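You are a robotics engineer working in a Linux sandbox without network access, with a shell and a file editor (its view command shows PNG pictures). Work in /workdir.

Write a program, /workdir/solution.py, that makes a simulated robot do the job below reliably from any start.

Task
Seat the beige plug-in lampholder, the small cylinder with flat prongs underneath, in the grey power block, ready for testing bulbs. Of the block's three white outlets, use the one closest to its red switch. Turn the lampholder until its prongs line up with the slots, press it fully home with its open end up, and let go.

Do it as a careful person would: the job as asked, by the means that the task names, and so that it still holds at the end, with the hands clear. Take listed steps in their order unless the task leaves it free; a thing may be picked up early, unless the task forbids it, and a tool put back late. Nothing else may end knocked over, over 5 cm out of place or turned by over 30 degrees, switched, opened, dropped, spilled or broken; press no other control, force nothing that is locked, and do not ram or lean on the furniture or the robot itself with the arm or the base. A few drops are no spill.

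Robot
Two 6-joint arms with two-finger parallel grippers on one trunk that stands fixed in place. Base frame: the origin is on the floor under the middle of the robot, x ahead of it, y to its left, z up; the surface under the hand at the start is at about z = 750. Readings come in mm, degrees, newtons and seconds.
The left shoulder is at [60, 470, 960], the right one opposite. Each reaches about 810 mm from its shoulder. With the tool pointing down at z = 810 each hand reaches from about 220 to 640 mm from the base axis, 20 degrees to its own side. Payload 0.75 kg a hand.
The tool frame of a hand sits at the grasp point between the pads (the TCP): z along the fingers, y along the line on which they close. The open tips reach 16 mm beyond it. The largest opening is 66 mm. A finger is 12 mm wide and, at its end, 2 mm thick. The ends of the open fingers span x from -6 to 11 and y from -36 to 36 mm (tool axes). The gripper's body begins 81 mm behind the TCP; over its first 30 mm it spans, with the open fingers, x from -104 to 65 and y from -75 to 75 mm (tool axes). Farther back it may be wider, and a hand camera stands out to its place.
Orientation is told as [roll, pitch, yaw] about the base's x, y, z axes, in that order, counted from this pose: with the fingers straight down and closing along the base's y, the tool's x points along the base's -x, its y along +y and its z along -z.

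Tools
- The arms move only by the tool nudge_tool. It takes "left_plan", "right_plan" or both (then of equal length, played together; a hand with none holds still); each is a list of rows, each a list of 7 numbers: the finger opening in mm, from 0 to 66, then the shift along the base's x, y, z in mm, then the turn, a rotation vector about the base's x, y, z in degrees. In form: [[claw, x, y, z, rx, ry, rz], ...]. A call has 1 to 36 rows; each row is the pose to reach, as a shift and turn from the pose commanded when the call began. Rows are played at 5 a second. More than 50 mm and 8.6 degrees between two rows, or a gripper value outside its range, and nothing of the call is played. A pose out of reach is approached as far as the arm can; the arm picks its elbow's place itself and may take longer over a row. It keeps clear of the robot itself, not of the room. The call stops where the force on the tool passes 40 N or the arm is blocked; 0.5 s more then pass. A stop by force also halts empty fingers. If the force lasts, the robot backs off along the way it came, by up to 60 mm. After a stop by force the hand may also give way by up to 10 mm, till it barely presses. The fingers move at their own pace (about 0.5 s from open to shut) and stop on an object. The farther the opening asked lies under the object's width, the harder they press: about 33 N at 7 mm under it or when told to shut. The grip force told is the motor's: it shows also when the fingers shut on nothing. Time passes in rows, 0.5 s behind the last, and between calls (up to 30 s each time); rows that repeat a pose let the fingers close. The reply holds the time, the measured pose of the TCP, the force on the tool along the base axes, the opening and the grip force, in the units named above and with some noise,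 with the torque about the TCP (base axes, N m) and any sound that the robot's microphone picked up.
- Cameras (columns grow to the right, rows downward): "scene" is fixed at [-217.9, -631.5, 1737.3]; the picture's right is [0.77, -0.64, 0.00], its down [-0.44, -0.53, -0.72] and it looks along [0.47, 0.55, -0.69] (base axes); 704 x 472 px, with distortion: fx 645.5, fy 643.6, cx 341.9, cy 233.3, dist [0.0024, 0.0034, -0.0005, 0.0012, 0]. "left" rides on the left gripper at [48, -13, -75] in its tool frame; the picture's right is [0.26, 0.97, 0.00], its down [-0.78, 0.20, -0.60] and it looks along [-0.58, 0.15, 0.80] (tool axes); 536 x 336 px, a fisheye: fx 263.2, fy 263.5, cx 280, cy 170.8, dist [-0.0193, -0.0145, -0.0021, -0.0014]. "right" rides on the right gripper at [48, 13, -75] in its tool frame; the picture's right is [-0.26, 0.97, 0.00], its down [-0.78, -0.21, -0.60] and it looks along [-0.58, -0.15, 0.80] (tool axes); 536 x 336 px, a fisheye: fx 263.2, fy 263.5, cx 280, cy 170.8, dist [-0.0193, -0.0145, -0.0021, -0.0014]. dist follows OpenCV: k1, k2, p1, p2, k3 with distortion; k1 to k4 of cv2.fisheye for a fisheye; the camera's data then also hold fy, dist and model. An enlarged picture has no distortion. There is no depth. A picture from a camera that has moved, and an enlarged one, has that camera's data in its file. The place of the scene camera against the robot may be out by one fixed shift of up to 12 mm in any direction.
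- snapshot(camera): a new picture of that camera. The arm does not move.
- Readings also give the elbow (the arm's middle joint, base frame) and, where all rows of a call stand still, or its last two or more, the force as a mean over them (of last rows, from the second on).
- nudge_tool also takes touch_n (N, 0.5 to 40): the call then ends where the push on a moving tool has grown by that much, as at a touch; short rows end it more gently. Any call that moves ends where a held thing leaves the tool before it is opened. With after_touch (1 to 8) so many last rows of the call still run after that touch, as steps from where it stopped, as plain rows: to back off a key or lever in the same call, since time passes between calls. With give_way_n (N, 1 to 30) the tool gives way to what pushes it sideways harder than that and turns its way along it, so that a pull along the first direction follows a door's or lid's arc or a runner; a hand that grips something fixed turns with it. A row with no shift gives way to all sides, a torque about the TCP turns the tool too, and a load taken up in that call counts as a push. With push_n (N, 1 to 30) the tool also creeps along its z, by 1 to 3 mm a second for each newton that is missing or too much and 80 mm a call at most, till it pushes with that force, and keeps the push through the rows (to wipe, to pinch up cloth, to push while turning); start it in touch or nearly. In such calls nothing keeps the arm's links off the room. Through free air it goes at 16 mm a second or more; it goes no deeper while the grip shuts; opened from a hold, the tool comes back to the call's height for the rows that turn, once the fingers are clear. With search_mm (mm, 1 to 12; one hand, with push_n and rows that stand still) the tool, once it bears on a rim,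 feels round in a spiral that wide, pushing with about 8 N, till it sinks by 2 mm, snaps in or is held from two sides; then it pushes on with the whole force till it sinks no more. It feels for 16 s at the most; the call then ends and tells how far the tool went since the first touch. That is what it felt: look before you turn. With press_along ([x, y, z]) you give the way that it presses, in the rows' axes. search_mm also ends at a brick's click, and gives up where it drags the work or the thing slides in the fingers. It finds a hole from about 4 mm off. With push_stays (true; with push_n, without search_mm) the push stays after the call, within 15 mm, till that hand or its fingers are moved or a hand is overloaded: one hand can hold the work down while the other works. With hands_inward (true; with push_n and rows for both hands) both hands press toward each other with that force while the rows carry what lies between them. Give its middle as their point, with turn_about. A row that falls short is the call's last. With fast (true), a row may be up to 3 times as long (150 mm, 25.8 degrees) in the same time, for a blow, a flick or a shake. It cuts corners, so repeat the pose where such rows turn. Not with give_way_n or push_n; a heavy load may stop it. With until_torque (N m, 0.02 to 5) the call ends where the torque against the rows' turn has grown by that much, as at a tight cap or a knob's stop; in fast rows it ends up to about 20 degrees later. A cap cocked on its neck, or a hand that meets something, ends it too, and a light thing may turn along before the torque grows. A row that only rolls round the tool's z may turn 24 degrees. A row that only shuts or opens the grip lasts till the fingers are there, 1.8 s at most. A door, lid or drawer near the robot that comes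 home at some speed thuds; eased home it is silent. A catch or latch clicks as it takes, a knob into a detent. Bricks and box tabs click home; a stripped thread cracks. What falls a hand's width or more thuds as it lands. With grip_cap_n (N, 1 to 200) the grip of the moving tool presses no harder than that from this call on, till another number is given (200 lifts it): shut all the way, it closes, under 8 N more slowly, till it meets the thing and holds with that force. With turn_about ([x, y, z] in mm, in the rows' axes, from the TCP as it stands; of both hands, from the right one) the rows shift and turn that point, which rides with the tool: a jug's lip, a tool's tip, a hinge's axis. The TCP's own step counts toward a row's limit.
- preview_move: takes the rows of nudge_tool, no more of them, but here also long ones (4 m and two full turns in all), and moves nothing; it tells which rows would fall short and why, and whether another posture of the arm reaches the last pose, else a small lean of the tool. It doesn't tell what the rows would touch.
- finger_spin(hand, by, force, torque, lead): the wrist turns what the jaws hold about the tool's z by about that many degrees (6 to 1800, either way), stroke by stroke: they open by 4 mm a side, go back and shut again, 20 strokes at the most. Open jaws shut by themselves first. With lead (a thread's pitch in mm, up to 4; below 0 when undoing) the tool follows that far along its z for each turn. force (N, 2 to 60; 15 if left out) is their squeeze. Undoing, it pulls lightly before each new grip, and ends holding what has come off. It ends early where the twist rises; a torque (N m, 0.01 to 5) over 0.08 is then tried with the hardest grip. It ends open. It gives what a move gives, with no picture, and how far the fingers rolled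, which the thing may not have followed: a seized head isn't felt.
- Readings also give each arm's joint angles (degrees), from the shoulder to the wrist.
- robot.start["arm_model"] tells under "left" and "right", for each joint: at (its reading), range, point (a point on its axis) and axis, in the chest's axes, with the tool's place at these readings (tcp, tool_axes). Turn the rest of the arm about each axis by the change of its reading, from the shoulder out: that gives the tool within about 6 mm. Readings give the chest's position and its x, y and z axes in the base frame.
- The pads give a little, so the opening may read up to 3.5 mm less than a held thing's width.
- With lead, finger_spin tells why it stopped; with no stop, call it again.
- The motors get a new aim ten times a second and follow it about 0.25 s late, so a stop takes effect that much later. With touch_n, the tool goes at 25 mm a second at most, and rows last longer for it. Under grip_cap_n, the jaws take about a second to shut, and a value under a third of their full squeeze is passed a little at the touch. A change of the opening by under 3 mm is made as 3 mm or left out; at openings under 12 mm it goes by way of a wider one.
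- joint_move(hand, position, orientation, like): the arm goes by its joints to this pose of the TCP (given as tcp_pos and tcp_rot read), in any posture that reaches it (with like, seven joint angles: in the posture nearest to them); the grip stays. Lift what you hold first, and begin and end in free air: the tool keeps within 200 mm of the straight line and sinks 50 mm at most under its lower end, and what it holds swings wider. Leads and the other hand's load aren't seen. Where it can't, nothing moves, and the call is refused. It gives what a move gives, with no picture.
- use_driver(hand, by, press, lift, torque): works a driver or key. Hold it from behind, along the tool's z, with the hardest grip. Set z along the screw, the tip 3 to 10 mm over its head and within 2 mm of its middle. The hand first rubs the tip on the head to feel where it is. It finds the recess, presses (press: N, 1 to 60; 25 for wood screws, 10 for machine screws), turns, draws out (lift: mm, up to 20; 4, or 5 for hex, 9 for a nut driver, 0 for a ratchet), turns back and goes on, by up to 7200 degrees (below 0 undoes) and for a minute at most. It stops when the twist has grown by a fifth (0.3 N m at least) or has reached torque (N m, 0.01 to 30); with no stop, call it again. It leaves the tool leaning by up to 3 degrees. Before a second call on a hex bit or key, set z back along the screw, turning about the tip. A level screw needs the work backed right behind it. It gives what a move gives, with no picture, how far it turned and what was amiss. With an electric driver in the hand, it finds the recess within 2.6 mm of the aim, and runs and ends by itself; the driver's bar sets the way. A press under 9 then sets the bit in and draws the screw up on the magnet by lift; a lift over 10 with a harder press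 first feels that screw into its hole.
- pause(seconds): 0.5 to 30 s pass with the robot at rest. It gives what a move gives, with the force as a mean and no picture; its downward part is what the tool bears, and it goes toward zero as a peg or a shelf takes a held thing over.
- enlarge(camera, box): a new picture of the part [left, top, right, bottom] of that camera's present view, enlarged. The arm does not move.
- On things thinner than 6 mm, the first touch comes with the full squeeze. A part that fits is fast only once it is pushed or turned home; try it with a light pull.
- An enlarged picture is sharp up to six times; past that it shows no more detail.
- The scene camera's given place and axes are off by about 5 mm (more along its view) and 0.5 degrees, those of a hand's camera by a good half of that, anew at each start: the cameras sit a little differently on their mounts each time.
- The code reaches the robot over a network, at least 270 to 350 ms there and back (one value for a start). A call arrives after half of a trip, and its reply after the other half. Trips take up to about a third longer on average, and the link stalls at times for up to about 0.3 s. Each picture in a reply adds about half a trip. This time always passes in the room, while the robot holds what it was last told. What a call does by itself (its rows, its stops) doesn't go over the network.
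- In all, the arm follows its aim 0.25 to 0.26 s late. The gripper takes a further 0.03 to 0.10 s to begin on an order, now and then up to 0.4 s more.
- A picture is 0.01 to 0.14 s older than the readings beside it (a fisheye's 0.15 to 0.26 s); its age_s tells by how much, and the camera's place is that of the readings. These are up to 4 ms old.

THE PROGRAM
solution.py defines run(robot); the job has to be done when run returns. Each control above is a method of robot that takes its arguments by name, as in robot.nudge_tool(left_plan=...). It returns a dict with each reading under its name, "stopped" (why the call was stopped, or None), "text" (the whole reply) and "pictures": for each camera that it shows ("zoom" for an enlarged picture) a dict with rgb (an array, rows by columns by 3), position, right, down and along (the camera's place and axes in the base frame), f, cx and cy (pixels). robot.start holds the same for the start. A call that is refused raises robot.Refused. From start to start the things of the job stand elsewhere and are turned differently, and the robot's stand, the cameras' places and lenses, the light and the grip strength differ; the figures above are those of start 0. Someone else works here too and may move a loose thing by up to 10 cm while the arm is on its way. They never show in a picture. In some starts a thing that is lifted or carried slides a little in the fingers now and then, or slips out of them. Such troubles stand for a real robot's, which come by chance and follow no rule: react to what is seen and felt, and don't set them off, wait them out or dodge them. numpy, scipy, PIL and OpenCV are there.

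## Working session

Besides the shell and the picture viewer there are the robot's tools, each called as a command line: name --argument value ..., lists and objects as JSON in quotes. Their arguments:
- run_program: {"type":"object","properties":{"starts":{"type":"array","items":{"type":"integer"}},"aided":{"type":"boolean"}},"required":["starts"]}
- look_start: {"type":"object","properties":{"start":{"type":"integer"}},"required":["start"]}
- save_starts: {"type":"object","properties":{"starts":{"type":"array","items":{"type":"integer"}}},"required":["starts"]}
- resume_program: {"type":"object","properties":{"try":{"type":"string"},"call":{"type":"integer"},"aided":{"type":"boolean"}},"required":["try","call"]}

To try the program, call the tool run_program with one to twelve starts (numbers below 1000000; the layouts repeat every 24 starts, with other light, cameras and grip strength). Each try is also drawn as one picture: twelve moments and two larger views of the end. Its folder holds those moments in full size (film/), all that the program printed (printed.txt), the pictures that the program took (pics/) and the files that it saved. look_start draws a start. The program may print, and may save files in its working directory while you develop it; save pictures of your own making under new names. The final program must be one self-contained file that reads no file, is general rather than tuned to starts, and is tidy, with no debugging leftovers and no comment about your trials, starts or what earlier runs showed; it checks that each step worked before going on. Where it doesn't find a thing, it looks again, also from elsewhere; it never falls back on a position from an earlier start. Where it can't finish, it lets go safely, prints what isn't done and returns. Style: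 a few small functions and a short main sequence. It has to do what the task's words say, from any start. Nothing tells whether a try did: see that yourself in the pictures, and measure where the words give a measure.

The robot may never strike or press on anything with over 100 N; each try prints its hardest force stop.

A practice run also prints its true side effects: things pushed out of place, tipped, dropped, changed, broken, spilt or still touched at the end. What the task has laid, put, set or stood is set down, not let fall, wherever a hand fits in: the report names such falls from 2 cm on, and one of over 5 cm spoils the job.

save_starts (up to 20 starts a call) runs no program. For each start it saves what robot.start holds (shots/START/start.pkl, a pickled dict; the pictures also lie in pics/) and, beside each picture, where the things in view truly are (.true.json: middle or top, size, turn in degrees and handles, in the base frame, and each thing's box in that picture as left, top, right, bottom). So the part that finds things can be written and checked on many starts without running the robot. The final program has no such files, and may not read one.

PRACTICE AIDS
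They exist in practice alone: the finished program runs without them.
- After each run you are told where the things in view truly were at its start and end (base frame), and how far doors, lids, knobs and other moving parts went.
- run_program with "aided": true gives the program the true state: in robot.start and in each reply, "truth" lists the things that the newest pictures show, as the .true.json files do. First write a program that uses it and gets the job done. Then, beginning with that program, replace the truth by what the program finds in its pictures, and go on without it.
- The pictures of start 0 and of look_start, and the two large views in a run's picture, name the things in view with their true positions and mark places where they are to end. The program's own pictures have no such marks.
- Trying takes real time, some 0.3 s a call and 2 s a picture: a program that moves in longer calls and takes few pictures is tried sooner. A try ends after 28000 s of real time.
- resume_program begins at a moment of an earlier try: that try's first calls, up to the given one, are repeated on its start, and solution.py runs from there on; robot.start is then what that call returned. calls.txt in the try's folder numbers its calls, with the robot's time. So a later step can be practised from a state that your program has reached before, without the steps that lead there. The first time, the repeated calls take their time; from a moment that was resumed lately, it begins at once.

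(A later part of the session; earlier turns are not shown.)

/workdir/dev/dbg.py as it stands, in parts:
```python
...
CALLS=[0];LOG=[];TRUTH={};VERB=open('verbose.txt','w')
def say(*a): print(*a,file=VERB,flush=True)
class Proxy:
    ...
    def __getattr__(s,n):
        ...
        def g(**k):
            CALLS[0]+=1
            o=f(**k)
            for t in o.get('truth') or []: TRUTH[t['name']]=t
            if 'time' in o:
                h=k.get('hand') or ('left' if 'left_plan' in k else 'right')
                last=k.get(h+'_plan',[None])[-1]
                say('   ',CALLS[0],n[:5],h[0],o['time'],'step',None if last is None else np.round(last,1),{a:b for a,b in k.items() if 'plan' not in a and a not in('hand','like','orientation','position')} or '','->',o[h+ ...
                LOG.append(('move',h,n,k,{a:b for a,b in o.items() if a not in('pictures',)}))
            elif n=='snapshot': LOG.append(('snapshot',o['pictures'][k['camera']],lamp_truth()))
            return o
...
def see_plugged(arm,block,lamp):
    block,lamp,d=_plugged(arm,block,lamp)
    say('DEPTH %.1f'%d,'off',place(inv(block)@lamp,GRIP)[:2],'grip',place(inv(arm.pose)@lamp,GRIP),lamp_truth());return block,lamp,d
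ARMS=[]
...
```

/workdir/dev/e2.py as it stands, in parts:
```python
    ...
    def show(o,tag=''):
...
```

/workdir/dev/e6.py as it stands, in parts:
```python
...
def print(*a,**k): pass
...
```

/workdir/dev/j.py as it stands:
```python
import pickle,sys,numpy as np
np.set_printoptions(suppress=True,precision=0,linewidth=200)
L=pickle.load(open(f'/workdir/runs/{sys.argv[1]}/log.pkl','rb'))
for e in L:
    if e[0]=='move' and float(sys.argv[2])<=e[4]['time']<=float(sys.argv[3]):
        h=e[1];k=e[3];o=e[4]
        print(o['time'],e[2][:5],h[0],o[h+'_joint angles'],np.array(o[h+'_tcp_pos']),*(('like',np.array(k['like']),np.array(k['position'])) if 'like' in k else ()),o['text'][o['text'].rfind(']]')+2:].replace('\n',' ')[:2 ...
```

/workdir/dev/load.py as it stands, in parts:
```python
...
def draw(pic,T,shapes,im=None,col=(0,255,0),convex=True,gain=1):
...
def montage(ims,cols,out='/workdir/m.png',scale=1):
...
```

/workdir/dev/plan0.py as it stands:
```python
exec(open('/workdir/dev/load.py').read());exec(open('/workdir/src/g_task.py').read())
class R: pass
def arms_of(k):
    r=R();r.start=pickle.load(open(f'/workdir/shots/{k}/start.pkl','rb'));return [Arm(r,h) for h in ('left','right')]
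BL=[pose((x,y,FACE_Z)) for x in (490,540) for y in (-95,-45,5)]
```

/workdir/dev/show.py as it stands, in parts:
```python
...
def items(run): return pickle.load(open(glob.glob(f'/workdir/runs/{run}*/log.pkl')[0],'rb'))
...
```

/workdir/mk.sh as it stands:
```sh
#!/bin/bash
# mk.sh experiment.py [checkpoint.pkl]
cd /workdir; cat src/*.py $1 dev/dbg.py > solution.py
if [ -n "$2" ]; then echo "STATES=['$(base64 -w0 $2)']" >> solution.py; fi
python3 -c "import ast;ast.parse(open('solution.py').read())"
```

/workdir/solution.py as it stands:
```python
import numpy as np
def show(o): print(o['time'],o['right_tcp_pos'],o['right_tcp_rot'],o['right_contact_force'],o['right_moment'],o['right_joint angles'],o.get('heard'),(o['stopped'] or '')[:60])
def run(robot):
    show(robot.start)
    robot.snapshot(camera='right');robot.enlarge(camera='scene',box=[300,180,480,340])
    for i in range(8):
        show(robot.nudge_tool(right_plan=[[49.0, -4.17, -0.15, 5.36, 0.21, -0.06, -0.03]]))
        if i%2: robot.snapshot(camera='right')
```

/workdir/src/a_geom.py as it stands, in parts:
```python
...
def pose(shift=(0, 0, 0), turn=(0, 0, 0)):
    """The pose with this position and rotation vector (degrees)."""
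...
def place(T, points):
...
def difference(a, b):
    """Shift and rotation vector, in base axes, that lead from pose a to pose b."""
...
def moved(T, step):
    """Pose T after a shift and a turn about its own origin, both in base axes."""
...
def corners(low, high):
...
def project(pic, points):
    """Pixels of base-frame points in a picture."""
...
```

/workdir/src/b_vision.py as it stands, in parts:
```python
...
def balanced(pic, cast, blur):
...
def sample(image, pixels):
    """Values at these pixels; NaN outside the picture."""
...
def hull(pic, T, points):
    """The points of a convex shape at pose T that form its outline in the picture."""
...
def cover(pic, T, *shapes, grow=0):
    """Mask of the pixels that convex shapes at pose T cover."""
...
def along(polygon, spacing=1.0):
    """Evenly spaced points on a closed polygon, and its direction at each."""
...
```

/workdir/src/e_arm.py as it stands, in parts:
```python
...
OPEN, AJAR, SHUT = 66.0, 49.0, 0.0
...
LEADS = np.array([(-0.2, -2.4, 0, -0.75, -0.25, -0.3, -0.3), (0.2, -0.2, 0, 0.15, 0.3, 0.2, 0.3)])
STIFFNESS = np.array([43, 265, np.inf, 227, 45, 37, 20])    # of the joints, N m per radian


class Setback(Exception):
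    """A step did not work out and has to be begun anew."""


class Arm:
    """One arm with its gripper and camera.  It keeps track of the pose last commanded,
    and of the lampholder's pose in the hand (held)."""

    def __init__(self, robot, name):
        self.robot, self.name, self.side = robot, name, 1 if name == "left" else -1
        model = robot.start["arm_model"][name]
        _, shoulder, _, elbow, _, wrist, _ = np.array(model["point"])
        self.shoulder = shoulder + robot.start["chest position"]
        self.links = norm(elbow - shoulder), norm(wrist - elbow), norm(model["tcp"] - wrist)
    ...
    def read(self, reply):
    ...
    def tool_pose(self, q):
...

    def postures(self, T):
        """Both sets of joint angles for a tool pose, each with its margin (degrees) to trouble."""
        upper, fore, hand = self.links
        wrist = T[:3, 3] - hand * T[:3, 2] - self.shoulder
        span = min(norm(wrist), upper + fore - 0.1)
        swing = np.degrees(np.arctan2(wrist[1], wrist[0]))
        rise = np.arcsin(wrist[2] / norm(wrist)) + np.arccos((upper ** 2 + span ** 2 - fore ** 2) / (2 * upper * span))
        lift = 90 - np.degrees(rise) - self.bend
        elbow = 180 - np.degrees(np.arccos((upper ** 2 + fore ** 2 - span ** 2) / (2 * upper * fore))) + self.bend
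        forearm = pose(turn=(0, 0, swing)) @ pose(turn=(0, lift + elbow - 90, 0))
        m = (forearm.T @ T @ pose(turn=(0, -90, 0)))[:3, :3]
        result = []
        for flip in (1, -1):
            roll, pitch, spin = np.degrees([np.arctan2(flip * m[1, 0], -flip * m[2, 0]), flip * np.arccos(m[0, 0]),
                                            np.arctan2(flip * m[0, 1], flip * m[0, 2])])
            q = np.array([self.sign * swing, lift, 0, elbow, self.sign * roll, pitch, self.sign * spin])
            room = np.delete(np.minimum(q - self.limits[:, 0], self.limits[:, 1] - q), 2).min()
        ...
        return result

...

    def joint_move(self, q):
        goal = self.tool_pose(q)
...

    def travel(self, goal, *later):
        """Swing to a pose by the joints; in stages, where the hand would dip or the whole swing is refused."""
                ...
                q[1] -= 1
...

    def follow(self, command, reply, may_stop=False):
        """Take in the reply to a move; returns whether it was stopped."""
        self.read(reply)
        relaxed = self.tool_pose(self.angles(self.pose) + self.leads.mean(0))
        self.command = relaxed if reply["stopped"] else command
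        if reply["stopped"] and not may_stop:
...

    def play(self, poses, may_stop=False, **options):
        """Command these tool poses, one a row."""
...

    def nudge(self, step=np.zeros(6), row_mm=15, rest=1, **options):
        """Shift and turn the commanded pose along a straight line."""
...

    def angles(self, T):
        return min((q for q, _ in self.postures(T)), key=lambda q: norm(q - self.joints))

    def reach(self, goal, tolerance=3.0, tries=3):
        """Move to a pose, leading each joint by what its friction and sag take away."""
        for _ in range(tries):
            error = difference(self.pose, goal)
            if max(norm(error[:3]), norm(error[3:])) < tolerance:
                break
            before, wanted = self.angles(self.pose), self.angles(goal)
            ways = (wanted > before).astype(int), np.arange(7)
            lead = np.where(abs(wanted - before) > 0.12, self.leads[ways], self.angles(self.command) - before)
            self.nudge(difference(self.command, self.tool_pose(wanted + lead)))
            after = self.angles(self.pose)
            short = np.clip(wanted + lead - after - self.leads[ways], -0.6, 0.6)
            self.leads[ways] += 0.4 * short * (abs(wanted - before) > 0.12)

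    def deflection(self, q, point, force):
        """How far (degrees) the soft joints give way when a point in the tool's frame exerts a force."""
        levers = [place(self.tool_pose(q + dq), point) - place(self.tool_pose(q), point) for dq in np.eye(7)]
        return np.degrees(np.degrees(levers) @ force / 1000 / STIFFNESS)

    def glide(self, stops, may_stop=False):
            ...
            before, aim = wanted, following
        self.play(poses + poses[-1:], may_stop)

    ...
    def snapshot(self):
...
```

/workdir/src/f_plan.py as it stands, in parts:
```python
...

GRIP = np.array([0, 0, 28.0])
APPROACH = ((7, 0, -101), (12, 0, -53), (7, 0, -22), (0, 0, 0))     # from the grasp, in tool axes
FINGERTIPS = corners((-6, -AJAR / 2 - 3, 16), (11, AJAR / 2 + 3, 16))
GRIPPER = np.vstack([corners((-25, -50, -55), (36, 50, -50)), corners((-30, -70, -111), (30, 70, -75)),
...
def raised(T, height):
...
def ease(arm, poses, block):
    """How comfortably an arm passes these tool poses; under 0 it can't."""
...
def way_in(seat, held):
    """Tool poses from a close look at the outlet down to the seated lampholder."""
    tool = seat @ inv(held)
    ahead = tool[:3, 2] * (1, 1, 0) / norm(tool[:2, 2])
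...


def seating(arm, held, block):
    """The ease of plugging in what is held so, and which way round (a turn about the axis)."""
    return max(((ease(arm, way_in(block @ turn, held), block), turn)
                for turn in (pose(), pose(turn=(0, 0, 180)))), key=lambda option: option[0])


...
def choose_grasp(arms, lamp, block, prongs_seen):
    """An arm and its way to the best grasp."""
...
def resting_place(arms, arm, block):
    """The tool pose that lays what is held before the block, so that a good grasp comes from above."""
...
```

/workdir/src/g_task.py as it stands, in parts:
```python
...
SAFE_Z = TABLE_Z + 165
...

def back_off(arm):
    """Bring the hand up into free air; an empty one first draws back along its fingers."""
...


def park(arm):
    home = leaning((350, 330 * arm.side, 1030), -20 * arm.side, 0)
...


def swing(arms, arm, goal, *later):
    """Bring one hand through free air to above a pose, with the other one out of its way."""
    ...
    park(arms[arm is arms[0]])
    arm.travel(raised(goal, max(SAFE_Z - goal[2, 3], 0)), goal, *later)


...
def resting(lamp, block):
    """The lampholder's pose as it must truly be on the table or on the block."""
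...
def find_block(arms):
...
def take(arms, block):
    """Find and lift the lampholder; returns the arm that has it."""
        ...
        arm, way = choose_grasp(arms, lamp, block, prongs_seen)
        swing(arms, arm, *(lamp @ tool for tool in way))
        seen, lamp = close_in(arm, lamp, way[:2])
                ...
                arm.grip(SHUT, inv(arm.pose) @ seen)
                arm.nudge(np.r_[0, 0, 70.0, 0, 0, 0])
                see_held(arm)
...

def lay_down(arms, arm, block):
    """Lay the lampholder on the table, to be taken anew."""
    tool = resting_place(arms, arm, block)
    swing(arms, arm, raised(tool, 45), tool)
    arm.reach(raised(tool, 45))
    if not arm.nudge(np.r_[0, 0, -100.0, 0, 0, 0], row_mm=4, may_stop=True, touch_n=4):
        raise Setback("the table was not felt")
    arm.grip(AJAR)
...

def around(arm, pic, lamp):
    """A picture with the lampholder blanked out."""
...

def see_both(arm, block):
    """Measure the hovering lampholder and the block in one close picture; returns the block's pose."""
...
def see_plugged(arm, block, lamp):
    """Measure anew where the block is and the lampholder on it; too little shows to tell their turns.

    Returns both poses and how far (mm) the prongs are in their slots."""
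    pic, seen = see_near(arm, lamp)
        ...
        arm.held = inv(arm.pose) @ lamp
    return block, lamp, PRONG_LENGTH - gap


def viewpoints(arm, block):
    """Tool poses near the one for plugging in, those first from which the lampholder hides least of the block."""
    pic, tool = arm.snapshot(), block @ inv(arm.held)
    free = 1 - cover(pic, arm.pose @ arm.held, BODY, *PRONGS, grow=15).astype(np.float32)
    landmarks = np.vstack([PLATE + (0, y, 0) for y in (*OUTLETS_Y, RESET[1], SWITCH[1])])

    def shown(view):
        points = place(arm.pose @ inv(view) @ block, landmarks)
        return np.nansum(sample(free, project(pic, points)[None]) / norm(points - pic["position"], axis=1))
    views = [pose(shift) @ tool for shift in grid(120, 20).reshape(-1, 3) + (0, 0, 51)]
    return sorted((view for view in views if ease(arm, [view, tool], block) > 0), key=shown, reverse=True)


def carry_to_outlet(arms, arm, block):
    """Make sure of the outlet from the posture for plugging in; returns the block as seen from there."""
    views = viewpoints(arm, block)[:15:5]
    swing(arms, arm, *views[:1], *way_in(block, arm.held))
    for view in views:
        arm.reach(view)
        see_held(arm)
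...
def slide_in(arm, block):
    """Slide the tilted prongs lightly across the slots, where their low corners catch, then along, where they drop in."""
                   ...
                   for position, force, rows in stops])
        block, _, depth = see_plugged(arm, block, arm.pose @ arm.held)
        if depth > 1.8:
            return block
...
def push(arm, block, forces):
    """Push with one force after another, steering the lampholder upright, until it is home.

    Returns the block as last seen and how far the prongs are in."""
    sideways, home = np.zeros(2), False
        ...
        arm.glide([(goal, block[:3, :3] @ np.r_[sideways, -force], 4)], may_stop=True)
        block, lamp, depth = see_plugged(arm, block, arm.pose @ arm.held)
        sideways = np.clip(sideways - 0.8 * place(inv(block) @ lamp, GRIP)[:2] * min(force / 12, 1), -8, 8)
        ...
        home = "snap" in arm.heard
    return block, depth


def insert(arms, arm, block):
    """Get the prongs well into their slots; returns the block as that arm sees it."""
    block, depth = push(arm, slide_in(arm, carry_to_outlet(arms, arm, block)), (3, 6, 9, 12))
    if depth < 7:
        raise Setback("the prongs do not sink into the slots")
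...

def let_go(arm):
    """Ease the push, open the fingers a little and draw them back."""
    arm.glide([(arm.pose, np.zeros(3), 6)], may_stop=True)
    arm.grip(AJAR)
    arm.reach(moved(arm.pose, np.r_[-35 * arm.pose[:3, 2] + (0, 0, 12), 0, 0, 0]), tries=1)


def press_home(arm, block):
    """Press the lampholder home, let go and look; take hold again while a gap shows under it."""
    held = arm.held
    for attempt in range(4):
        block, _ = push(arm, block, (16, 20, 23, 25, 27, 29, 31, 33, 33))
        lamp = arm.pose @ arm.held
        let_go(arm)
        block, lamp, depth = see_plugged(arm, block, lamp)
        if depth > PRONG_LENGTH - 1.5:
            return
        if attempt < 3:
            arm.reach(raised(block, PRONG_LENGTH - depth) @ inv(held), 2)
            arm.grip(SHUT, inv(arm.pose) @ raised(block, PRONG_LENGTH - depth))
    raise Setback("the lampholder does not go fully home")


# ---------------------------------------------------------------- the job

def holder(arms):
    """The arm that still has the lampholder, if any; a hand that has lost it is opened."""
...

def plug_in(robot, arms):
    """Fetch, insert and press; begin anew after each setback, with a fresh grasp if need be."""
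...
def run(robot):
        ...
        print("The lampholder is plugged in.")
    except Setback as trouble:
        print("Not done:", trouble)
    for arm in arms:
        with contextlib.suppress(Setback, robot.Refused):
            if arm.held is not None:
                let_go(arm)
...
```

```bash
cd /workdir && python3 dev/j.py 035_start17 46 60; echo; python3 dev/j.py 035_start18 202 225;echo;  python3 dev/j.py 035_start19 184 200; echo; python3 dev/j.py 034_start13 39 50
```

```text
46.4 nudge l [29.6, 36.0, 0.0, 91.6, 54.8, 77.8, -127.8] [352. 121. 870.] 
49.1 nudge l [29.7, 31.4, 0.0, 90.1, 53.9, 81.6, -122.5] [352. 120. 914.] 
51.2 joint l [39.3, 33.6, 0.0, 87.1, 77.0, 46.0, -118.7] [417.  -4. 925.] like [  40.   33.    0.   86.   78.   46. -118.] [420.  -8. 936.] 
53.0 joint l [49.2, 35.4, 0.0, 83.2, 100.2, 15.4, -113.8] [451. -63. 943.] like [  49.   35.    0.   82.  101.   15. -114.] [453. -66. 955.] 
56.1 joint l [54.1, 36.5, 0.0, 81.5, 113.6, -15.0, -113.2] [481. -30. 916.] like [  54.   36.    0.   81.  113.  -15. -112.] [482. -33. 927.] 
57.4 joint l [59.0, 37.1, 0.0, 79.6, 124.4, -25.6, -109.9] [448. -38. 904.] like [  59.   37.    0.   79.  125.  -26. -110.] [449. -41. 915.] 
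59.2 nudge l [59.2, 41.0, 0.0, 80.7, 114.1, -23.5, -98.0] [448. -39. 866.] 

204.2 nudge r [47.6, 27.2, 0.0, 87.7, 38.9, 45.4, 103.7] [360.  -9. 914.] 
206.1 joint r [45.8, 21.8, 0.0, 96.7, 7.1, 28.9, 87.0] [426. -76. 905.] like [46. 19.  0. 97.  7. 28. 87.] [430. -75. 929.] 
207.8 joint r [44.0, 18.8, 0.0, 106.3, -25.9, 15.5, 70.1] [ 456. -120.  903.] like [ 44.  16.   0. 107. -26.  15.  70.] [ 458. -119.  925.] 
211.5 joint r [44.4, 22.2, 0.0, 92.9, 7.3, 37.4, 89.3] [430. -86. 912.] like [45. 22.  0. 92.  8. 37. 90.] [432. -82. 920.] 
213.4 joint r [45.0, 33.3, 0.0, 78.8, 40.6, 59.0, 108.9] [362. -10. 906.] like [ 45.  33.   0.  78.  41.  59. 109.] [363.  -6. 915.] 
215.9 nudge r [45.1, 42.2, 0.0, 82.2, 47.6, 49.7, 97.8] [363.  -7. 815.] 
218.8 nudge r [45.1, 46.0, 0.0, 82.4, 50.4, 47.4, 94.2] [362.  -8. 782.]  stopped in row 10 (right hand): the force on the tool changed by as much as was asked; the commanded pose now lies on the row's line, as far along as the tool got
220.5 nudge r [45.1, 46.0, 0.0, 82.4, 50.2, 47.5, 94.3] [361.  -8. 782.] 
222.4 nudge r [43.2, 40.7, 0.0, 84.1, 47.1, 51.8, 97.5] [366. -25. 820.] 
224.4 nudge r [43.1, 32.6, 0.0, 79.2, 40.4, 62.1, 109.2] [367. -26. 910.] 

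185.1 nudge r [46.8, 29.3, 0.0, 83.3, 36.6, 50.1, 106.2] [368.  -9. 914.] 
186.8 joint r [46.2, 25.8, 0.0, 89.0, 5.4, 36.2, 100.6] [435. -63. 904.] like [ 46.  23.   0.  89.   5.  36. 100.] [438. -63. 929.] 
188.5 joint r [45.4, 25.5, 0.0, 95.3, -25.6, 21.4, 94.2] [481. -89. 900.] like [ 45.  23.   0.  95. -26.  21.  94.] [483. -88. 926.] 
190.1 joint r [44.5, 24.2, 0.0, 101.2, -55.1, 15.2, 86.6] [ 491. -107.  899.] like [ 44.  22.   0. 102. -57.  15.  88.] [ 492. -106.  924.] 
192.6 joint r [47.7, 23.0, 0.0, 107.3, -83.4, -4.2, 80.0] [422. -51. 891.] like [ 48.  20.   0. 108. -84.  -5.  81.] [421. -48. 915.] 
194.4 nudge r [47.8, 26.2, 0.0, 109.2, -31.8, -9.1, 27.7] [420. -48. 867.] 
198.3 nudge r [33.8, 28.8, 0.0, 112.1, -54.8, -20.3, 42.2] [ 473. -125.  841.] 

41.1 nudge r [62.0, 30.2, 0.0, 87.2, -53.8, 43.3, 81.2] [421. -27. 912.] 
43.2 joint r [51.3, 27.7, 0.0, 96.4, -83.5, 15.3, 85.0] [474. -37. 917.] like [ 51.  25.   0.  96. -84.  15.  85.] [476. -37. 946.] 
46.1 joint r [45.9, 25.3, 0.0, 101.1, -100.0, -14.6, 88.2] [424. -23. 906.] like [ 46.  23.   0. 101. -99. -15.  87.] [425. -22. 933.] 
47.4 joint r [40.4, 22.2, 0.0, 105.7, -114.6, -26.3, 89.4] [407. -70. 892.] like [  40.   20.    0.  106. -115.  -27.   90.] [409. -69. 915.] 
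49.0 nudge r [40.3, 25.2, 0.0, 107.8, -99.3, -24.0, 72.5] [410. -69. 867.] 
```

```bash
cd /workdir && cat dev/t7.py; cat > /tmp/q.py <<'EOF'
exec(open('/workdir/dev/show.py').read())
ims=[]
for run,idx in (('035_start18',(6,)),('035_start19',(2,3,4,9))):
    L=items(run);H=[e for e in L if e[0]=='see_held']
    B=[e for e in L if e[0]=='fit_block']
    for i in idx: ims.append(np.ascontiguousarray(H[i][2][0]['rgb'][::-1,::-1]))
L=items('035_start18');S=[e for e in L if e[0]=='snapshot']
print(len(S))
ims2=[np.ascontiguousarray(s[1]['rgb'][::-1,::-1]) for s in S[3:9]]
montage(ims+[np.vstack([cv2.resize(i,None,fx=.79,fy=.79) for i in ims2[1:3]])],3)
EOF
python3 /tmp/q.py
```

```text
exec(open('/workdir/dev/show.py').read())
L=items(sys.argv[1]);ims=[]
for i,e in enumerate(L):
    if e[0]=='move':
        o=e[4];h=e[1];cur=pose(o[h+'_tcp_pos'],Rotation.from_euler('xyz',o[h+'_tcp_rot'],degrees=True).as_rotvec(degrees=True))@DOWN
    if e[0]=='fit_block': block=e[2][0];kind=e[1][2]
    if e[0]=='see_held' and L[i+1][0] not in('fit_block','snapshot') or e[0]=='see_held' and L[i+1][0]=='snapshot' and L[i+2][0]=='move':
        lamp=cur@e[2][1]
        if norm(lamp[:3,3]-block[:3,3])>50: continue
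        pic=e[2][0];rgb=balanced(pic,e[1][-1],0.8);rgb[cover(pic,lamp,BODY,*PRONGS,grow=4)]=np.nan
        _a=agreement;got=[]
        def agreement(p,r,T): x=_a(p,r,T);got.append((T,x));return x
        refit_block(pic,rgb,block);agreement=_a
        print(got[-1][1],difference(block,got[-1][0]),'start',_a(pic,rgb,block))
        ims.append(np.ascontiguousarray(draw(pic,got[-1][0],SH,convex=False)[::-1,::-1]))
montage(ims,len(ims))
27
```

View /workdir/m.png

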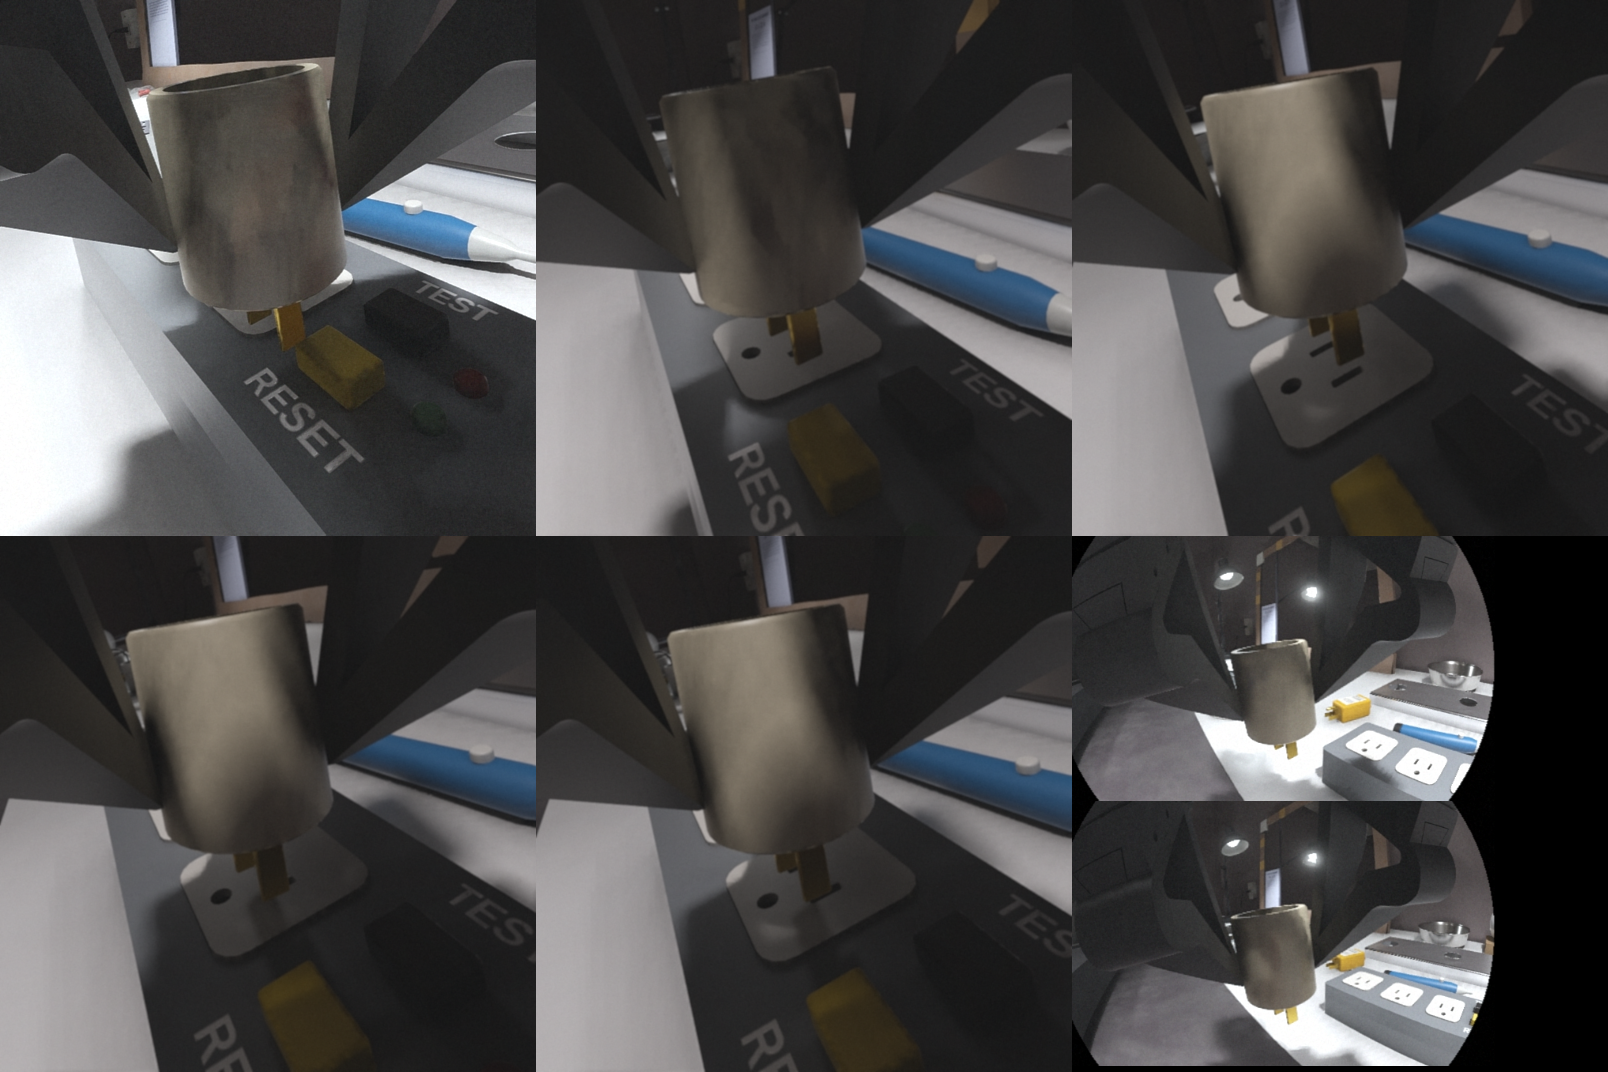

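```bash
cd /workdir && cat > /tmp/q.py <<'EOF'
exec(open('/workdir/dev/show.py').read())
FINGERS = [np.vstack([corners((-7, 17 * s, 16), (7, 20 * s, 16)), corners((-15, 17 * s, -50), (19, 50 * s, -50))]) for s in (-1, 1)]
ims=[]
for run in ('035_start18','035_start17','035_start15'):
    cur=None;n=0
    for e in items(run):
        if e[0]=='move':
            o=e[4];h=e[1];cur=pose(o[h+'_tcp_pos'],Rotation.from_euler('xyz',o[h+'_tcp_rot'],degrees=True).as_rotvec(degrees=True))@DOWN;w=o[h+'_width']
        if e[0]=='snapshot' and cur is not None and w<40 and n==0:
            n=1;ims.append(cv2.resize(draw(e[1],cur,[along(hull(e[1],cur,f),3)[0] for f in FINGERS],gain=2,convex=False)[::-1,::-1],None,fx=1.5,fy=1.5))
        if e[0]=='see_held' and n==1 and run=='035_start18':
            n=2;ims.append(draw(e[2][0],cur,FINGERS,gain=2)[::-1,::-1])
montage(ims,2)
EOF
python3 /tmp/q.py; cat dev/plan1.py
```

```text
exec(open('/workdir/dev/plan0.py').read())
from multiprocessing import Pool
from collections import Counter
A=arms_of(7)
def dip(arm,a,b):
    arm.joints=np.array([26,-5,0,103,0,83,5.]);arm.joints=arm.posture(raised(a[0],max(0,SAFE_Z-a[0][2,3])),*a)
    q0=arm.angles(raised(a[-1],SAFE_Z-a[-1][2,3]));arm.joints=q0;q1=arm.posture(raised(b[0],SAFE_Z-b[0][2,3]),*b)
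    return SAFE_Z-min(arm.tool_pose(q)[2,3] for q in np.linspace(q0,q1,12))
def one(seed):
    r=np.random.default_rng(seed);block=BL[r.integers(6)]
    x,y=r.uniform(220,block[0,3]-62),r.uniform(-170,230)
    lamp=pose((x,y,TABLE_Z+RADIUS),(0,0,r.uniform(0,360)))@pose(turn=(0,90,0))@pose((0,0,-20),(0,0,r.uniform(0,180)))
    out=[]
    for n in range(4):
        try: arm,way=choose_grasp(A,lamp,block,True)
        except Setback: return out+['none'],(x,y,lamp[:2,2].round(1),block[:2,3]),0
        held=inv(way[-1]);e,turn=seating(arm,held,block);tools=[lamp@T for T in way]
        if e>0: return out+['seat'],round(e),dip(arm,tools,way_in(block,held@turn))
        arm.held=held;tool=resting_place(A,arm,block);out.append('lay' if ease(arm,[raised(tool,60),tool],block)>0 else 'badlay')
        lamp=resting(tool@held,block)
    return out,0,0
if __name__=='__main__':
    t=time.time();R=Pool(2).map(one,range(160));print(Counter(' '.join(r[0]) for r in R),time.time()-t)
    print([r[1] for r in R if r[0][-1]=='none']);print('dips',np.percentile([r[2] for r in R],[50,80,90,95,100]));print('ease',np.percentile([r[1] for r in R if r[0][-1]=='seat'],[5,10,25,50]))
```

View /workdir/m.png

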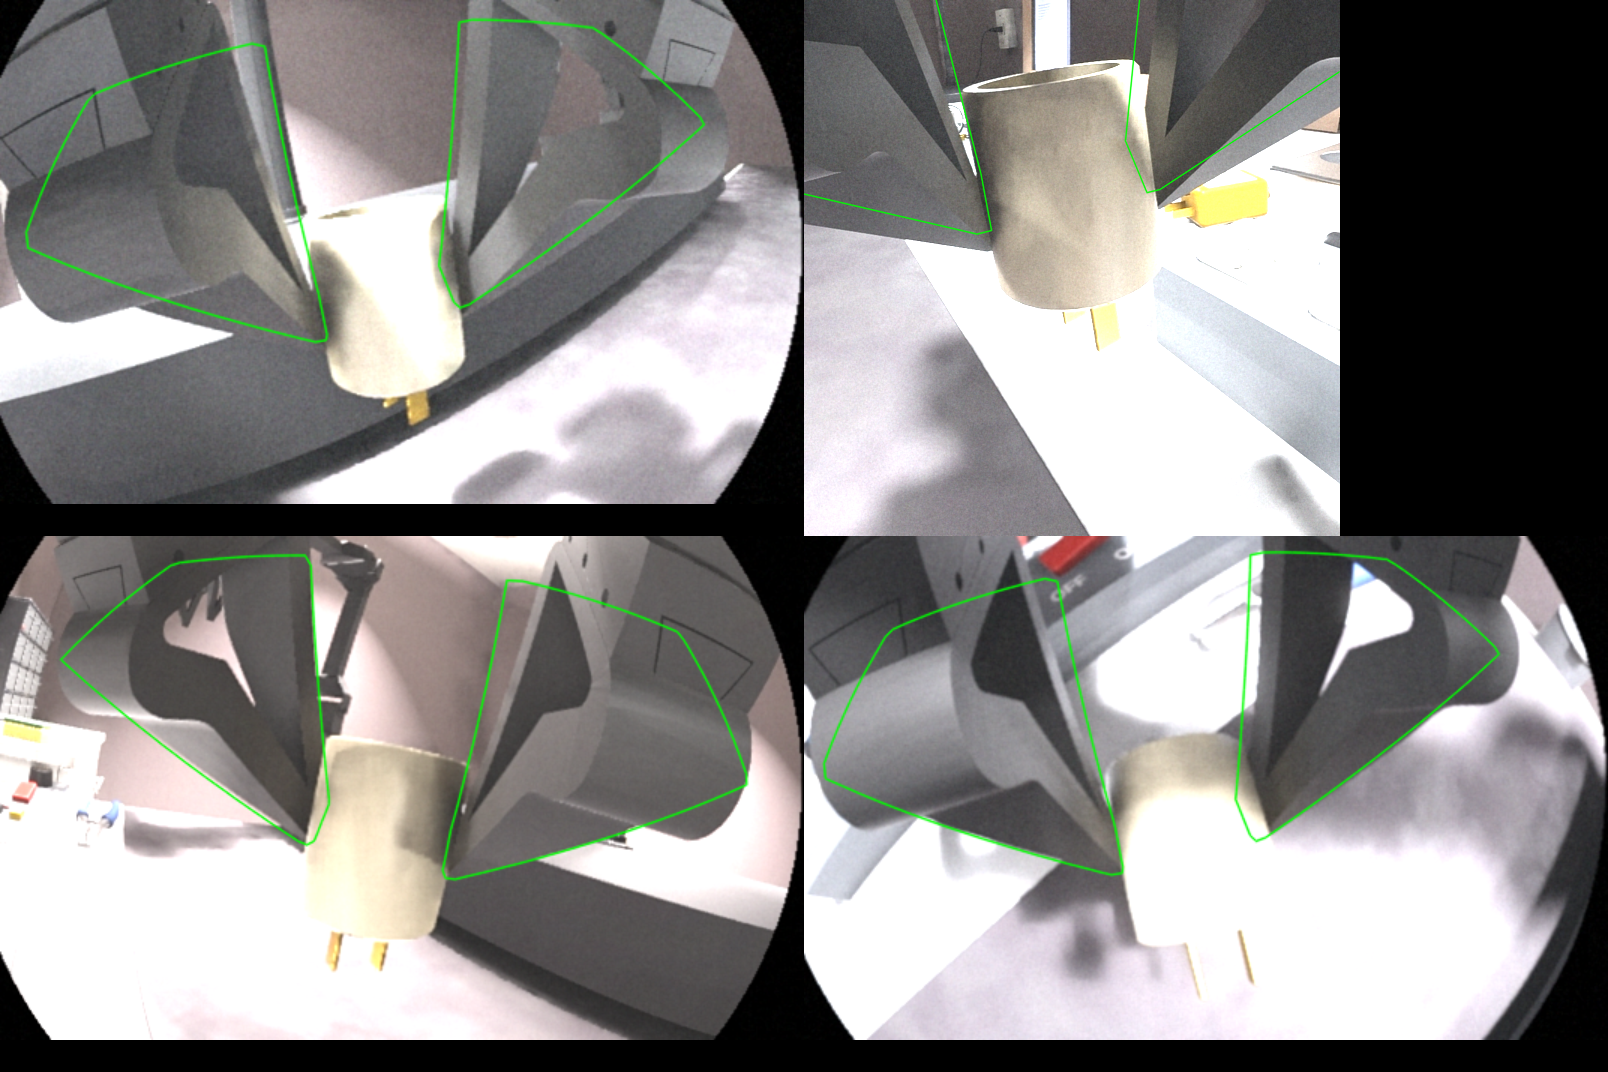

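```bash
cd /workdir && cat dev/plan0.py; cat > dev/plan2.py <<'EOF'
import sys
exec(open('/workdir/dev/plan0.py').read())
from multiprocessing import Pool
from collections import Counter
A=arms_of(7)
if 'pos' in sys.argv:
    _p=Arm.postures
    Arm.postures=lambda s,T:_p(s,T)[:1]
def one(seed):
    r=np.random.default_rng(seed);block=BL[r.integers(6)]
    x,y=r.uniform(220,block[0,3]-62),r.uniform(-170,230)
    if seed%2: lamp=pose((x,y,TABLE_Z+RADIUS),(0,0,r.uniform(0,360)))@pose(turn=(0,90,0))@pose((0,0,-20),(0,0,r.uniform(0,180)))
    else: lamp=pose((x,y,TABLE_Z+PRONG_LENGTH),(0,0,r.uniform(0,360)))
    out=['lying' if seed%2 else 'standing']
    for n in range(4):
        try: arm,way=choose_grasp(A,lamp,block,True)
        except Setback: return out+['none'],(round(x),round(y),lamp[:2,2].round(1),block[:2,3]),0
        held=inv(way[-1]);e,turn=seating(arm,held,block);tools=[lamp@T for T in way]
        if e>0:
            q=max(arm.postures(block@turn@inv(held)),key=lambda p:p[1])[0]
            return out+['seat'],round(e),q[5],np.degrees(np.arccos(-(block@inv(held))[2,2]))
        arm.held=held;tool=resting_place(A,arm,block);out.append('lay' if ease(arm,[raised(tool,60),tool],block)>0 else 'badlay')
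        lamp=resting(tool@held,block)
    return out,0,0
if __name__=='__main__':
    t=time.time();R=Pool(2).map(one,range(120));print(Counter(' '.join(r[0]) for r in R),time.time()-t)
    S=[r for r in R if r[0][-1]=='seat']
    print([r[1] for r in R if r[0][-1]=='none']);print('ease',np.percentile([r[1] for r in S],[5,10,25,50]),'q5',np.percentile([r[2] for r in S],[0,5,10,25,50,90]),Counter(round(r[3]) for r in S))
EOF
python3 dev/plan2.py; python3 dev/plan2.py pos
```

```text
exec(open('/workdir/dev/load.py').read());exec(open('/workdir/src/g_task.py').read())
class R: pass
def arms_of(k):
    r=R();r.start=pickle.load(open(f'/workdir/shots/{k}/start.pkl','rb'));return [Arm(r,h) for h in ('left','right')]
BL=[pose((x,y,FACE_Z)) for x in (490,540) for y in (-95,-45,5)]
Counter({'standing seat': 60, 'lying seat': 36, 'lying lay seat': 24}) 24.99896216392517
[]
ease [ 5.  7.  9. 12.] q5 [-37.81  17.27  20.41  22.5   27.84  52.87] Counter({53: 85, 47: 21, 60: 9, 70: 5})
Counter({'standing seat': 60, 'lying seat': 35, 'lying lay seat': 25}) 26.368597269058228
[]
ease [ 5.  7.  9. 12.] q5 [14.56 17.38 20.41 22.5  28.22 52.87] Counter({53: 86, 47: 21, 60: 9, 70: 4})
```

```bash
cd /workdir && cp -r src src_035 && python3 - <<'EOF'
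def edit(p,pairs):
    s=open(p).read()
    for a,b in pairs:
        if isinstance(a,tuple):
            i=s.index(a[0]);j=s.index(a[1],i);s=s[:i]+b+s[j:]
        else:
            assert s.count(a)==1,(a,s.count(a));s=s.replace(a,b)
    open(p,'w').write(s)
edit('src/e_arm.py',[
('''STIFFNESS = np.array([43, 265, np.inf, 227, 45, 37, 20])    # of the joints, N m per radian
''','''STIFFNESS = np.array([43, 265, np.inf, 227, 45, 37, 20])    # of the joints, N m per radian
GRIP = np.array([0, 0, 28.0])       # where the lampholder is held, in its own frame
# The gripper's shape in the tool's frame: fingers shut on the lampholder, tips ajar, and the rest.
FINGERS = [np.vstack([corners((-7, 17 * side, 16), (11, 21 * side, 16)),
                      corners((-15, 17 * side, -50), (27, 56 * side, -50))]) for side in (-1, 1)]
FINGERTIPS = corners((-6, -AJAR / 2 - 3, 16), (11, AJAR / 2 + 3, 16))
GRIPPER = np.vstack([corners((-25, -50, -55), (36, 50, -50)), corners((-30, -70, -111), (30, 70, -75)),
                     corners((65, -22, -92), (65, 22, -72)), corners((-104, -24, -120), (-104, 24, -81)),
                     corners((-40, -40, -200), (40, 40, -200))])
'''),
(('    def postures(self, T):','    def joint_move'),'''    def angles(self, T):
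        """Joint angles for a tool pose; the elbow stays a little bent and the wrist never flips."""
        upper, fore, hand = self.links
        wrist = T[:3, 3] - hand * T[:3, 2] - self.shoulder
        span = min(norm(wrist), upper + fore - 6)
        swing = np.degrees(np.arctan2(wrist[1], wrist[0]))
        rise = np.arcsin(wrist[2] / norm(wrist)) + np.arccos((upper ** 2 + span ** 2 - fore ** 2) / (2 * upper * span))
        lift = 90 - np.degrees(rise) - self.bend
        elbow = 180 - np.degrees(np.arccos((upper ** 2 + fore ** 2 - span ** 2) / (2 * upper * fore))) + self.bend
        forearm = pose(turn=(0, 0, swing)) @ pose(turn=(0, lift + elbow - 90, 0))
        m = (forearm.T @ T @ pose(turn=(0, -90, 0)))[:3, :3]
        roll, pitch, spin = np.degrees([np.arctan2(m[1, 0], -m[2, 0]), np.arccos(m[0, 0]), np.arctan2(m[0, 1], m[0, 2])])
        return np.array([self.sign * swing, lift, 0, elbow, self.sign * roll, pitch, self.sign * spin])

    def margin(self, *poses):
        """How far (degrees) these tool poses keep from the joints' limits and from a straight elbow or wrist."""
        q = np.array([self.angles(T) for T in poses])
        room = np.delete(np.minimum(q - self.limits[:, 0], self.limits[:, 1] - q), 2, axis=1).min()
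        jump = abs(np.diff(q, axis=0)).max(initial=0)
        return min(room - 4, q[:, 5].min() - 10, q[:, 3].min() - self.bend - 19, 90 - jump)

'''),
(('    def travel(self','    def follow'),'''    def travel(self, goal):
        """Swing to a pose by the joints; in stages, where the hand would dip or the whole swing is refused."""
        def lowest(q):
            T = self.tool_pose(q)
            return min(T[2, 3] - 60, place(T, GRIPPER)[:, 2].min())
        end = self.angles(goal).clip(*self.limits.T)
        floor = min(lowest(self.joints), lowest(end))
        if min(map(lowest, np.linspace(self.joints, end, 12))) > floor - 20:
            with contextlib.suppress(self.robot.Refused):
                return self.joint_move(end)
        for q in np.linspace(self.joints, end, int(abs(end - self.joints).max() / 40) + 2)[1:-1]:
            while lowest(q) < floor + 10:
                q[1] -= 1
            self.joint_move(q)
        self.joint_move(end)

    def relaxed(self):
        """The command under which the hand stays where it is and presses on nothing."""
        return self.tool_pose(self.angles(self.pose) + self.leads.mean(0))

'''),
('''        relaxed = self.tool_pose(self.angles(self.pose) + self.leads.mean(0))
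        self.command = relaxed if reply["stopped"] else command''','''        self.command = self.relaxed() if reply["stopped"] else command'''),
(('    def play(self','    def deflection'),'''    def play(self, poses, may_stop=False, row_mm=15, **options):
        """Command these tool poses in turn, each a row or, if it is far, a straight line of rows."""
        rows = []
        for start, end in zip([self.command, *poses], [*poses, poses[-1]]):
            step = difference(start, end)
            parts = np.linspace(0, 1, int(max(norm(step[:3]) / row_mm, norm(step[3:]) / 5)) + 2)[1:]
            rows += [[self.claw, *difference(self.command, moved(start, step * part)).tolist()] for part in parts]
        return self.follow(poses[-1], self.robot.nudge_tool(**{self.name + "_plan": rows}, **options), may_stop)

    def grip(self, claw, held=None):
        self.claw, self.held = claw, held
        self.play([self.command] * 3)

    def reach(self, goal, tolerance=3.0, tries=3):
        """Move to a pose.  Each joint is first led by what its friction and sag take away, so the way is straight."""
        for _ in range(tries):
            error = difference(self.pose, goal)
            if max(norm(error[:3]), norm(error[3:])) < tolerance:
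                break
            before, wanted = self.angles(self.pose), self.angles(goal)
            ways, moving = ((wanted > before).astype(int), np.arange(7)), abs(wanted - before) > 0.12
            lead = np.where(moving, self.leads[ways], self.angles(self.command) - before)
            self.play([self.tool_pose(before + lead), self.tool_pose(wanted + lead)])
            self.leads[ways] += 0.4 * moving * np.clip(wanted - self.angles(self.pose), -0.6, 0.6)
            self.leads = self.leads.clip(LEADS - 1, LEADS + 1)

'''),
('        self.play(poses + poses[-1:], may_stop)','        self.play(poses, may_stop)'),
])
edit('src/f_plan.py',[
(('GRIP = np.array','APPROACH'),''),
(('FINGERTIPS =','STAND ='),''),
(('    tool = seat @ inv(held)','\n\ndef seating'),'''    return [raised(seat @ inv(held), height) for height in (38, 0)]
'''),
])
edit('src/g_task.py',[
(('def back_off','def park'),'''def draw_back(arm):
    """Draw the open fingers away from what lies between them."""
    arm.reach(moved(arm.pose, np.r_[-35 * arm.pose[:3, 2] + (0, 0, 12), 0, 0, 0]), tries=1)


def back_off(arm):
    """Bring the hand up into free air."""
    if arm.pose[2, 3] < SAFE_Z - 30:
        if arm.held is None:
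            draw_back(arm)
            arm.claw = OPEN
        arm.reach(raised(arm.pose, SAFE_Z - arm.pose[2, 3]), tries=1)


'''),
('def swing(arms, arm, goal, *later):','def swing(arms, arm, goal):'),
('max(SAFE_Z - goal[2, 3], 0)), goal, *later)','max(SAFE_Z - goal[2, 3], 0)))'),
('swing(arms, arm, *(lamp @ tool for tool in way))','swing(arms, arm, lamp @ way[0])'),
('arm.nudge(np.r_[0, 0, 70.0, 0, 0, 0])','arm.reach(raised(arm.pose, 55), tries=1)'),
(('    swing(arms, arm, raised(tool, 45), tool)','        raise Setback("the table'),'''    swing(arms, arm, tool)
    arm.reach(raised(tool, 55))
    arm.reach(raised(tool, 25), tries=1)
    if not arm.play([raised(arm.command, -70)], may_stop=True, row_mm=4, touch_n=4):
'''),
(('def around','def see_both'),'''def hidden(arm, pic, lamp, grow):
    """Mask of what the lampholder and the fingers hide."""
    return cover(pic, lamp, BODY, *PRONGS, grow=grow) | cover(pic, arm.pose, *FINGERS, grow=grow)


def around(arm, pic, lamp):
    """A picture with the lampholder and the fingers blanked out."""
    rgb = balanced(pic, arm.cast, 0.8)
    rgb[hidden(arm, pic, lamp, 4)] = np.nan
    return rgb


'''),
(('def viewpoints','    views = [pose(shift)'),'''def viewpoints(arm, block):
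    """Tool poses near the one for plugging in, those first that best show both the outlets and the switch."""
    pic, tool = arm.snapshot(), block @ inv(arm.held)
    rows, columns = np.indices(pic["rgb"].shape[:2])
    sharp = (np.hypot(rows - pic["cy"], columns - pic["cx"]) < 0.9 * pic["f"]) & (rows > 15)
    free = (sharp & ~hidden(arm, pic, arm.pose @ arm.held, 15)).astype(np.float32)
    landmarks = [PLATE + (0, y, 0) for y in (*OUTLETS_Y, RESET[1], SWITCH[1])]

    def shown(view):
        points = place(arm.pose @ inv(view) @ block, landmarks)
        sizes = np.nansum(sample(free, project(pic, points)) / norm(points - pic["position"], axis=2), 1)
        return sizes[:3].sum() * sizes[3:].sum()
'''),
('''    views = viewpoints(arm, block)[:15:5]
    swing(arms, arm, *views[:1], *way_in(block, arm.held))
    for view in views:
''','''    for view in viewpoints(arm, block)[:9:3]:
        swing(arms, arm, view)
'''),
(('def let_go','# ---------------------------------------------------------------- the job'),'''def let_go(arm):
    """Ease the push, open the fingers a little and draw them back."""
    arm.play([arm.relaxed()], may_stop=True)
    arm.grip(AJAR)
    draw_back(arm)


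def press_home(arm, block):
    """Press the lampholder home, let go and look; take hold again while a gap shows under it."""
    held, gap = arm.held, PRONG_LENGTH / 2
    for _ in range(4):
        with setbacks_told(arm.robot):
            if arm.held is None:
                arm.reach(raised(block, gap) @ inv(held), 2)
                arm.grip(SHUT, inv(arm.pose) @ raised(block, gap))
            block, gap = push(arm, block, (16, 20, 23, 25, 27, 29, 31, 33, 33))
        with setbacks_told(arm.robot):
            let_go(arm)
            block, _, gap = see_plugged(arm, block, raised(block, gap))
            if gap < 1.5:
                return
    raise Setback("the lampholder is in its outlet, but was not seen to be fully home")


'''),
('Returns both poses and how far (mm) the prongs are in their slots."""','Returns both poses and the gap (mm) between them."""'),
('return block, lamp, PRONG_LENGTH - gap','return block, lamp, gap'),
('''        block, _, depth = see_plugged(arm, block, arm.pose @ arm.held)
        if depth > 1.8:''','''        block, _, gap = see_plugged(arm, block, arm.pose @ arm.held)
        if gap < PRONG_LENGTH - 1.8:'''),
('Returns the block as last seen and how far the prongs are in."""','Returns the block as last seen and the gap left under the lampholder."""'),
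('block, lamp, depth = see_plugged(arm, block, arm.pose @ arm.held)','block, lamp, gap = see_plugged(arm, block, arm.pose @ arm.held)'),
('    return block, depth\n','    return block, gap\n'),
('''    block, depth = push(arm, slide_in(arm, carry_to_outlet(arms, arm, block)), (3, 6, 9, 12))
    if depth < 7:''','''    block, gap = push(arm, slide_in(arm, carry_to_outlet(arms, arm, block)), (3, 6, 9, 12))
    if gap > PRONG_LENGTH - 7:'''),
(('def plug_in','    except Setback as trouble:\n        print("Not done'),'''def fetch_and_insert(robot, arms):
    """Begin anew after each setback, with a fresh grasp if need be; returns the arm and the block as it sees it."""
    block, misses = None, 0
    for tries_left in reversed(range(12)):
        with setbacks_told(robot):
            arm = holder(arms)
            if arm is None and tries_left > 1:
                block, misses = find_block(arms), 0
                arm = take(arms, block)
            if arm is None:
                break
            room, turn = seating(arm, arm.held, block)
            arm.held = arm.held @ turn
            if room > 0 and misses < 2 and tries_left > 1:
                misses += 1
                return arm, insert(arms, arm, block)
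            lay_down(arms, arm, block)
    raise Setback("the lampholder is not seated in the outlet")


def run(robot):
    arms = [Arm(robot, "left"), Arm(robot, "right")]
    try:
        arm, block = fetch_and_insert(robot, arms)
        press_home(arm, block)
        print("The lampholder is plugged in.")
'''),
('        with contextlib.suppress(Setback, robot.Refused):\n            if arm.held','        with setbacks_told(robot):\n            if arm.held'),
])
edit('src/e_arm.py',[('''class Arm:
''','''@contextlib.contextmanager
def setbacks_told(robot):
    """Print a setback or a refused call, and go on."""
    try:
        yield
    except (Setback, robot.Refused) as trouble:
        print("Setback:", trouble)


class Arm:
''')])
edit('dev/dbg.py',[("say('DEPTH %.1f'%d,","say('DEPTH %.1f'%(PRONG_LENGTH-d),"),
("            o=f(**k)\n","            try: o=f(**k)\n            except s._r.Refused as e: say('   ',CALLS[0],'REFUSED',n,np.round(k.get('like',0)),e);raise\n"),
("o[h+'_tcp_rot'],'F'","o[h+'_tcp_rot'],'q',[round(a) for a in o[h+'_joint angles']],'F'")])
EOF
grep -n "nudge(\|postures\|\.posture(" src/*.py; sed -i 's/q=max(arm.postures(block@turn@inv(held)),key=lambda p:p\[1\])\[0\]/q=arm.angles(block@turn@inv(held))/' dev/plan2.py; python3 dev/plan2.py; python3 -c "
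exec(open('/workdir/dev/plan0.py').read())
a=arms_of(7)[0];print(a.links,a.bend)
u,f,_=a.links
for d in (6,8,10,20,28,48): print(d,180-np.degrees(np.arccos((u*u+f*f-(u+f-d)**2)/(2*u*f))))"
```

```text
Counter({'standing seat': 60, 'lying seat': 35, 'lying lay seat': 25}) 20.47971487045288
[]
ease [ 5.  7.  9. 12.] q5 [14.56 20.46 20.97 24.29 28.88 52.87] Counter({53: 84, 47: 21, 60: 11, 70: 4})
(np.float64(305.8046598729326), np.float64(300.0026999878501), np.float64(199.8193434079894)) 11.231786382339376
6 16.141917563629335
8 18.6442332582169
10 20.850655613822568
20 29.528258192302673
28 34.97735943193146
48 45.92531669619976
```

```bash
cd /workdir && ./mk.sh /dev/null
```

```text
(no output)
```

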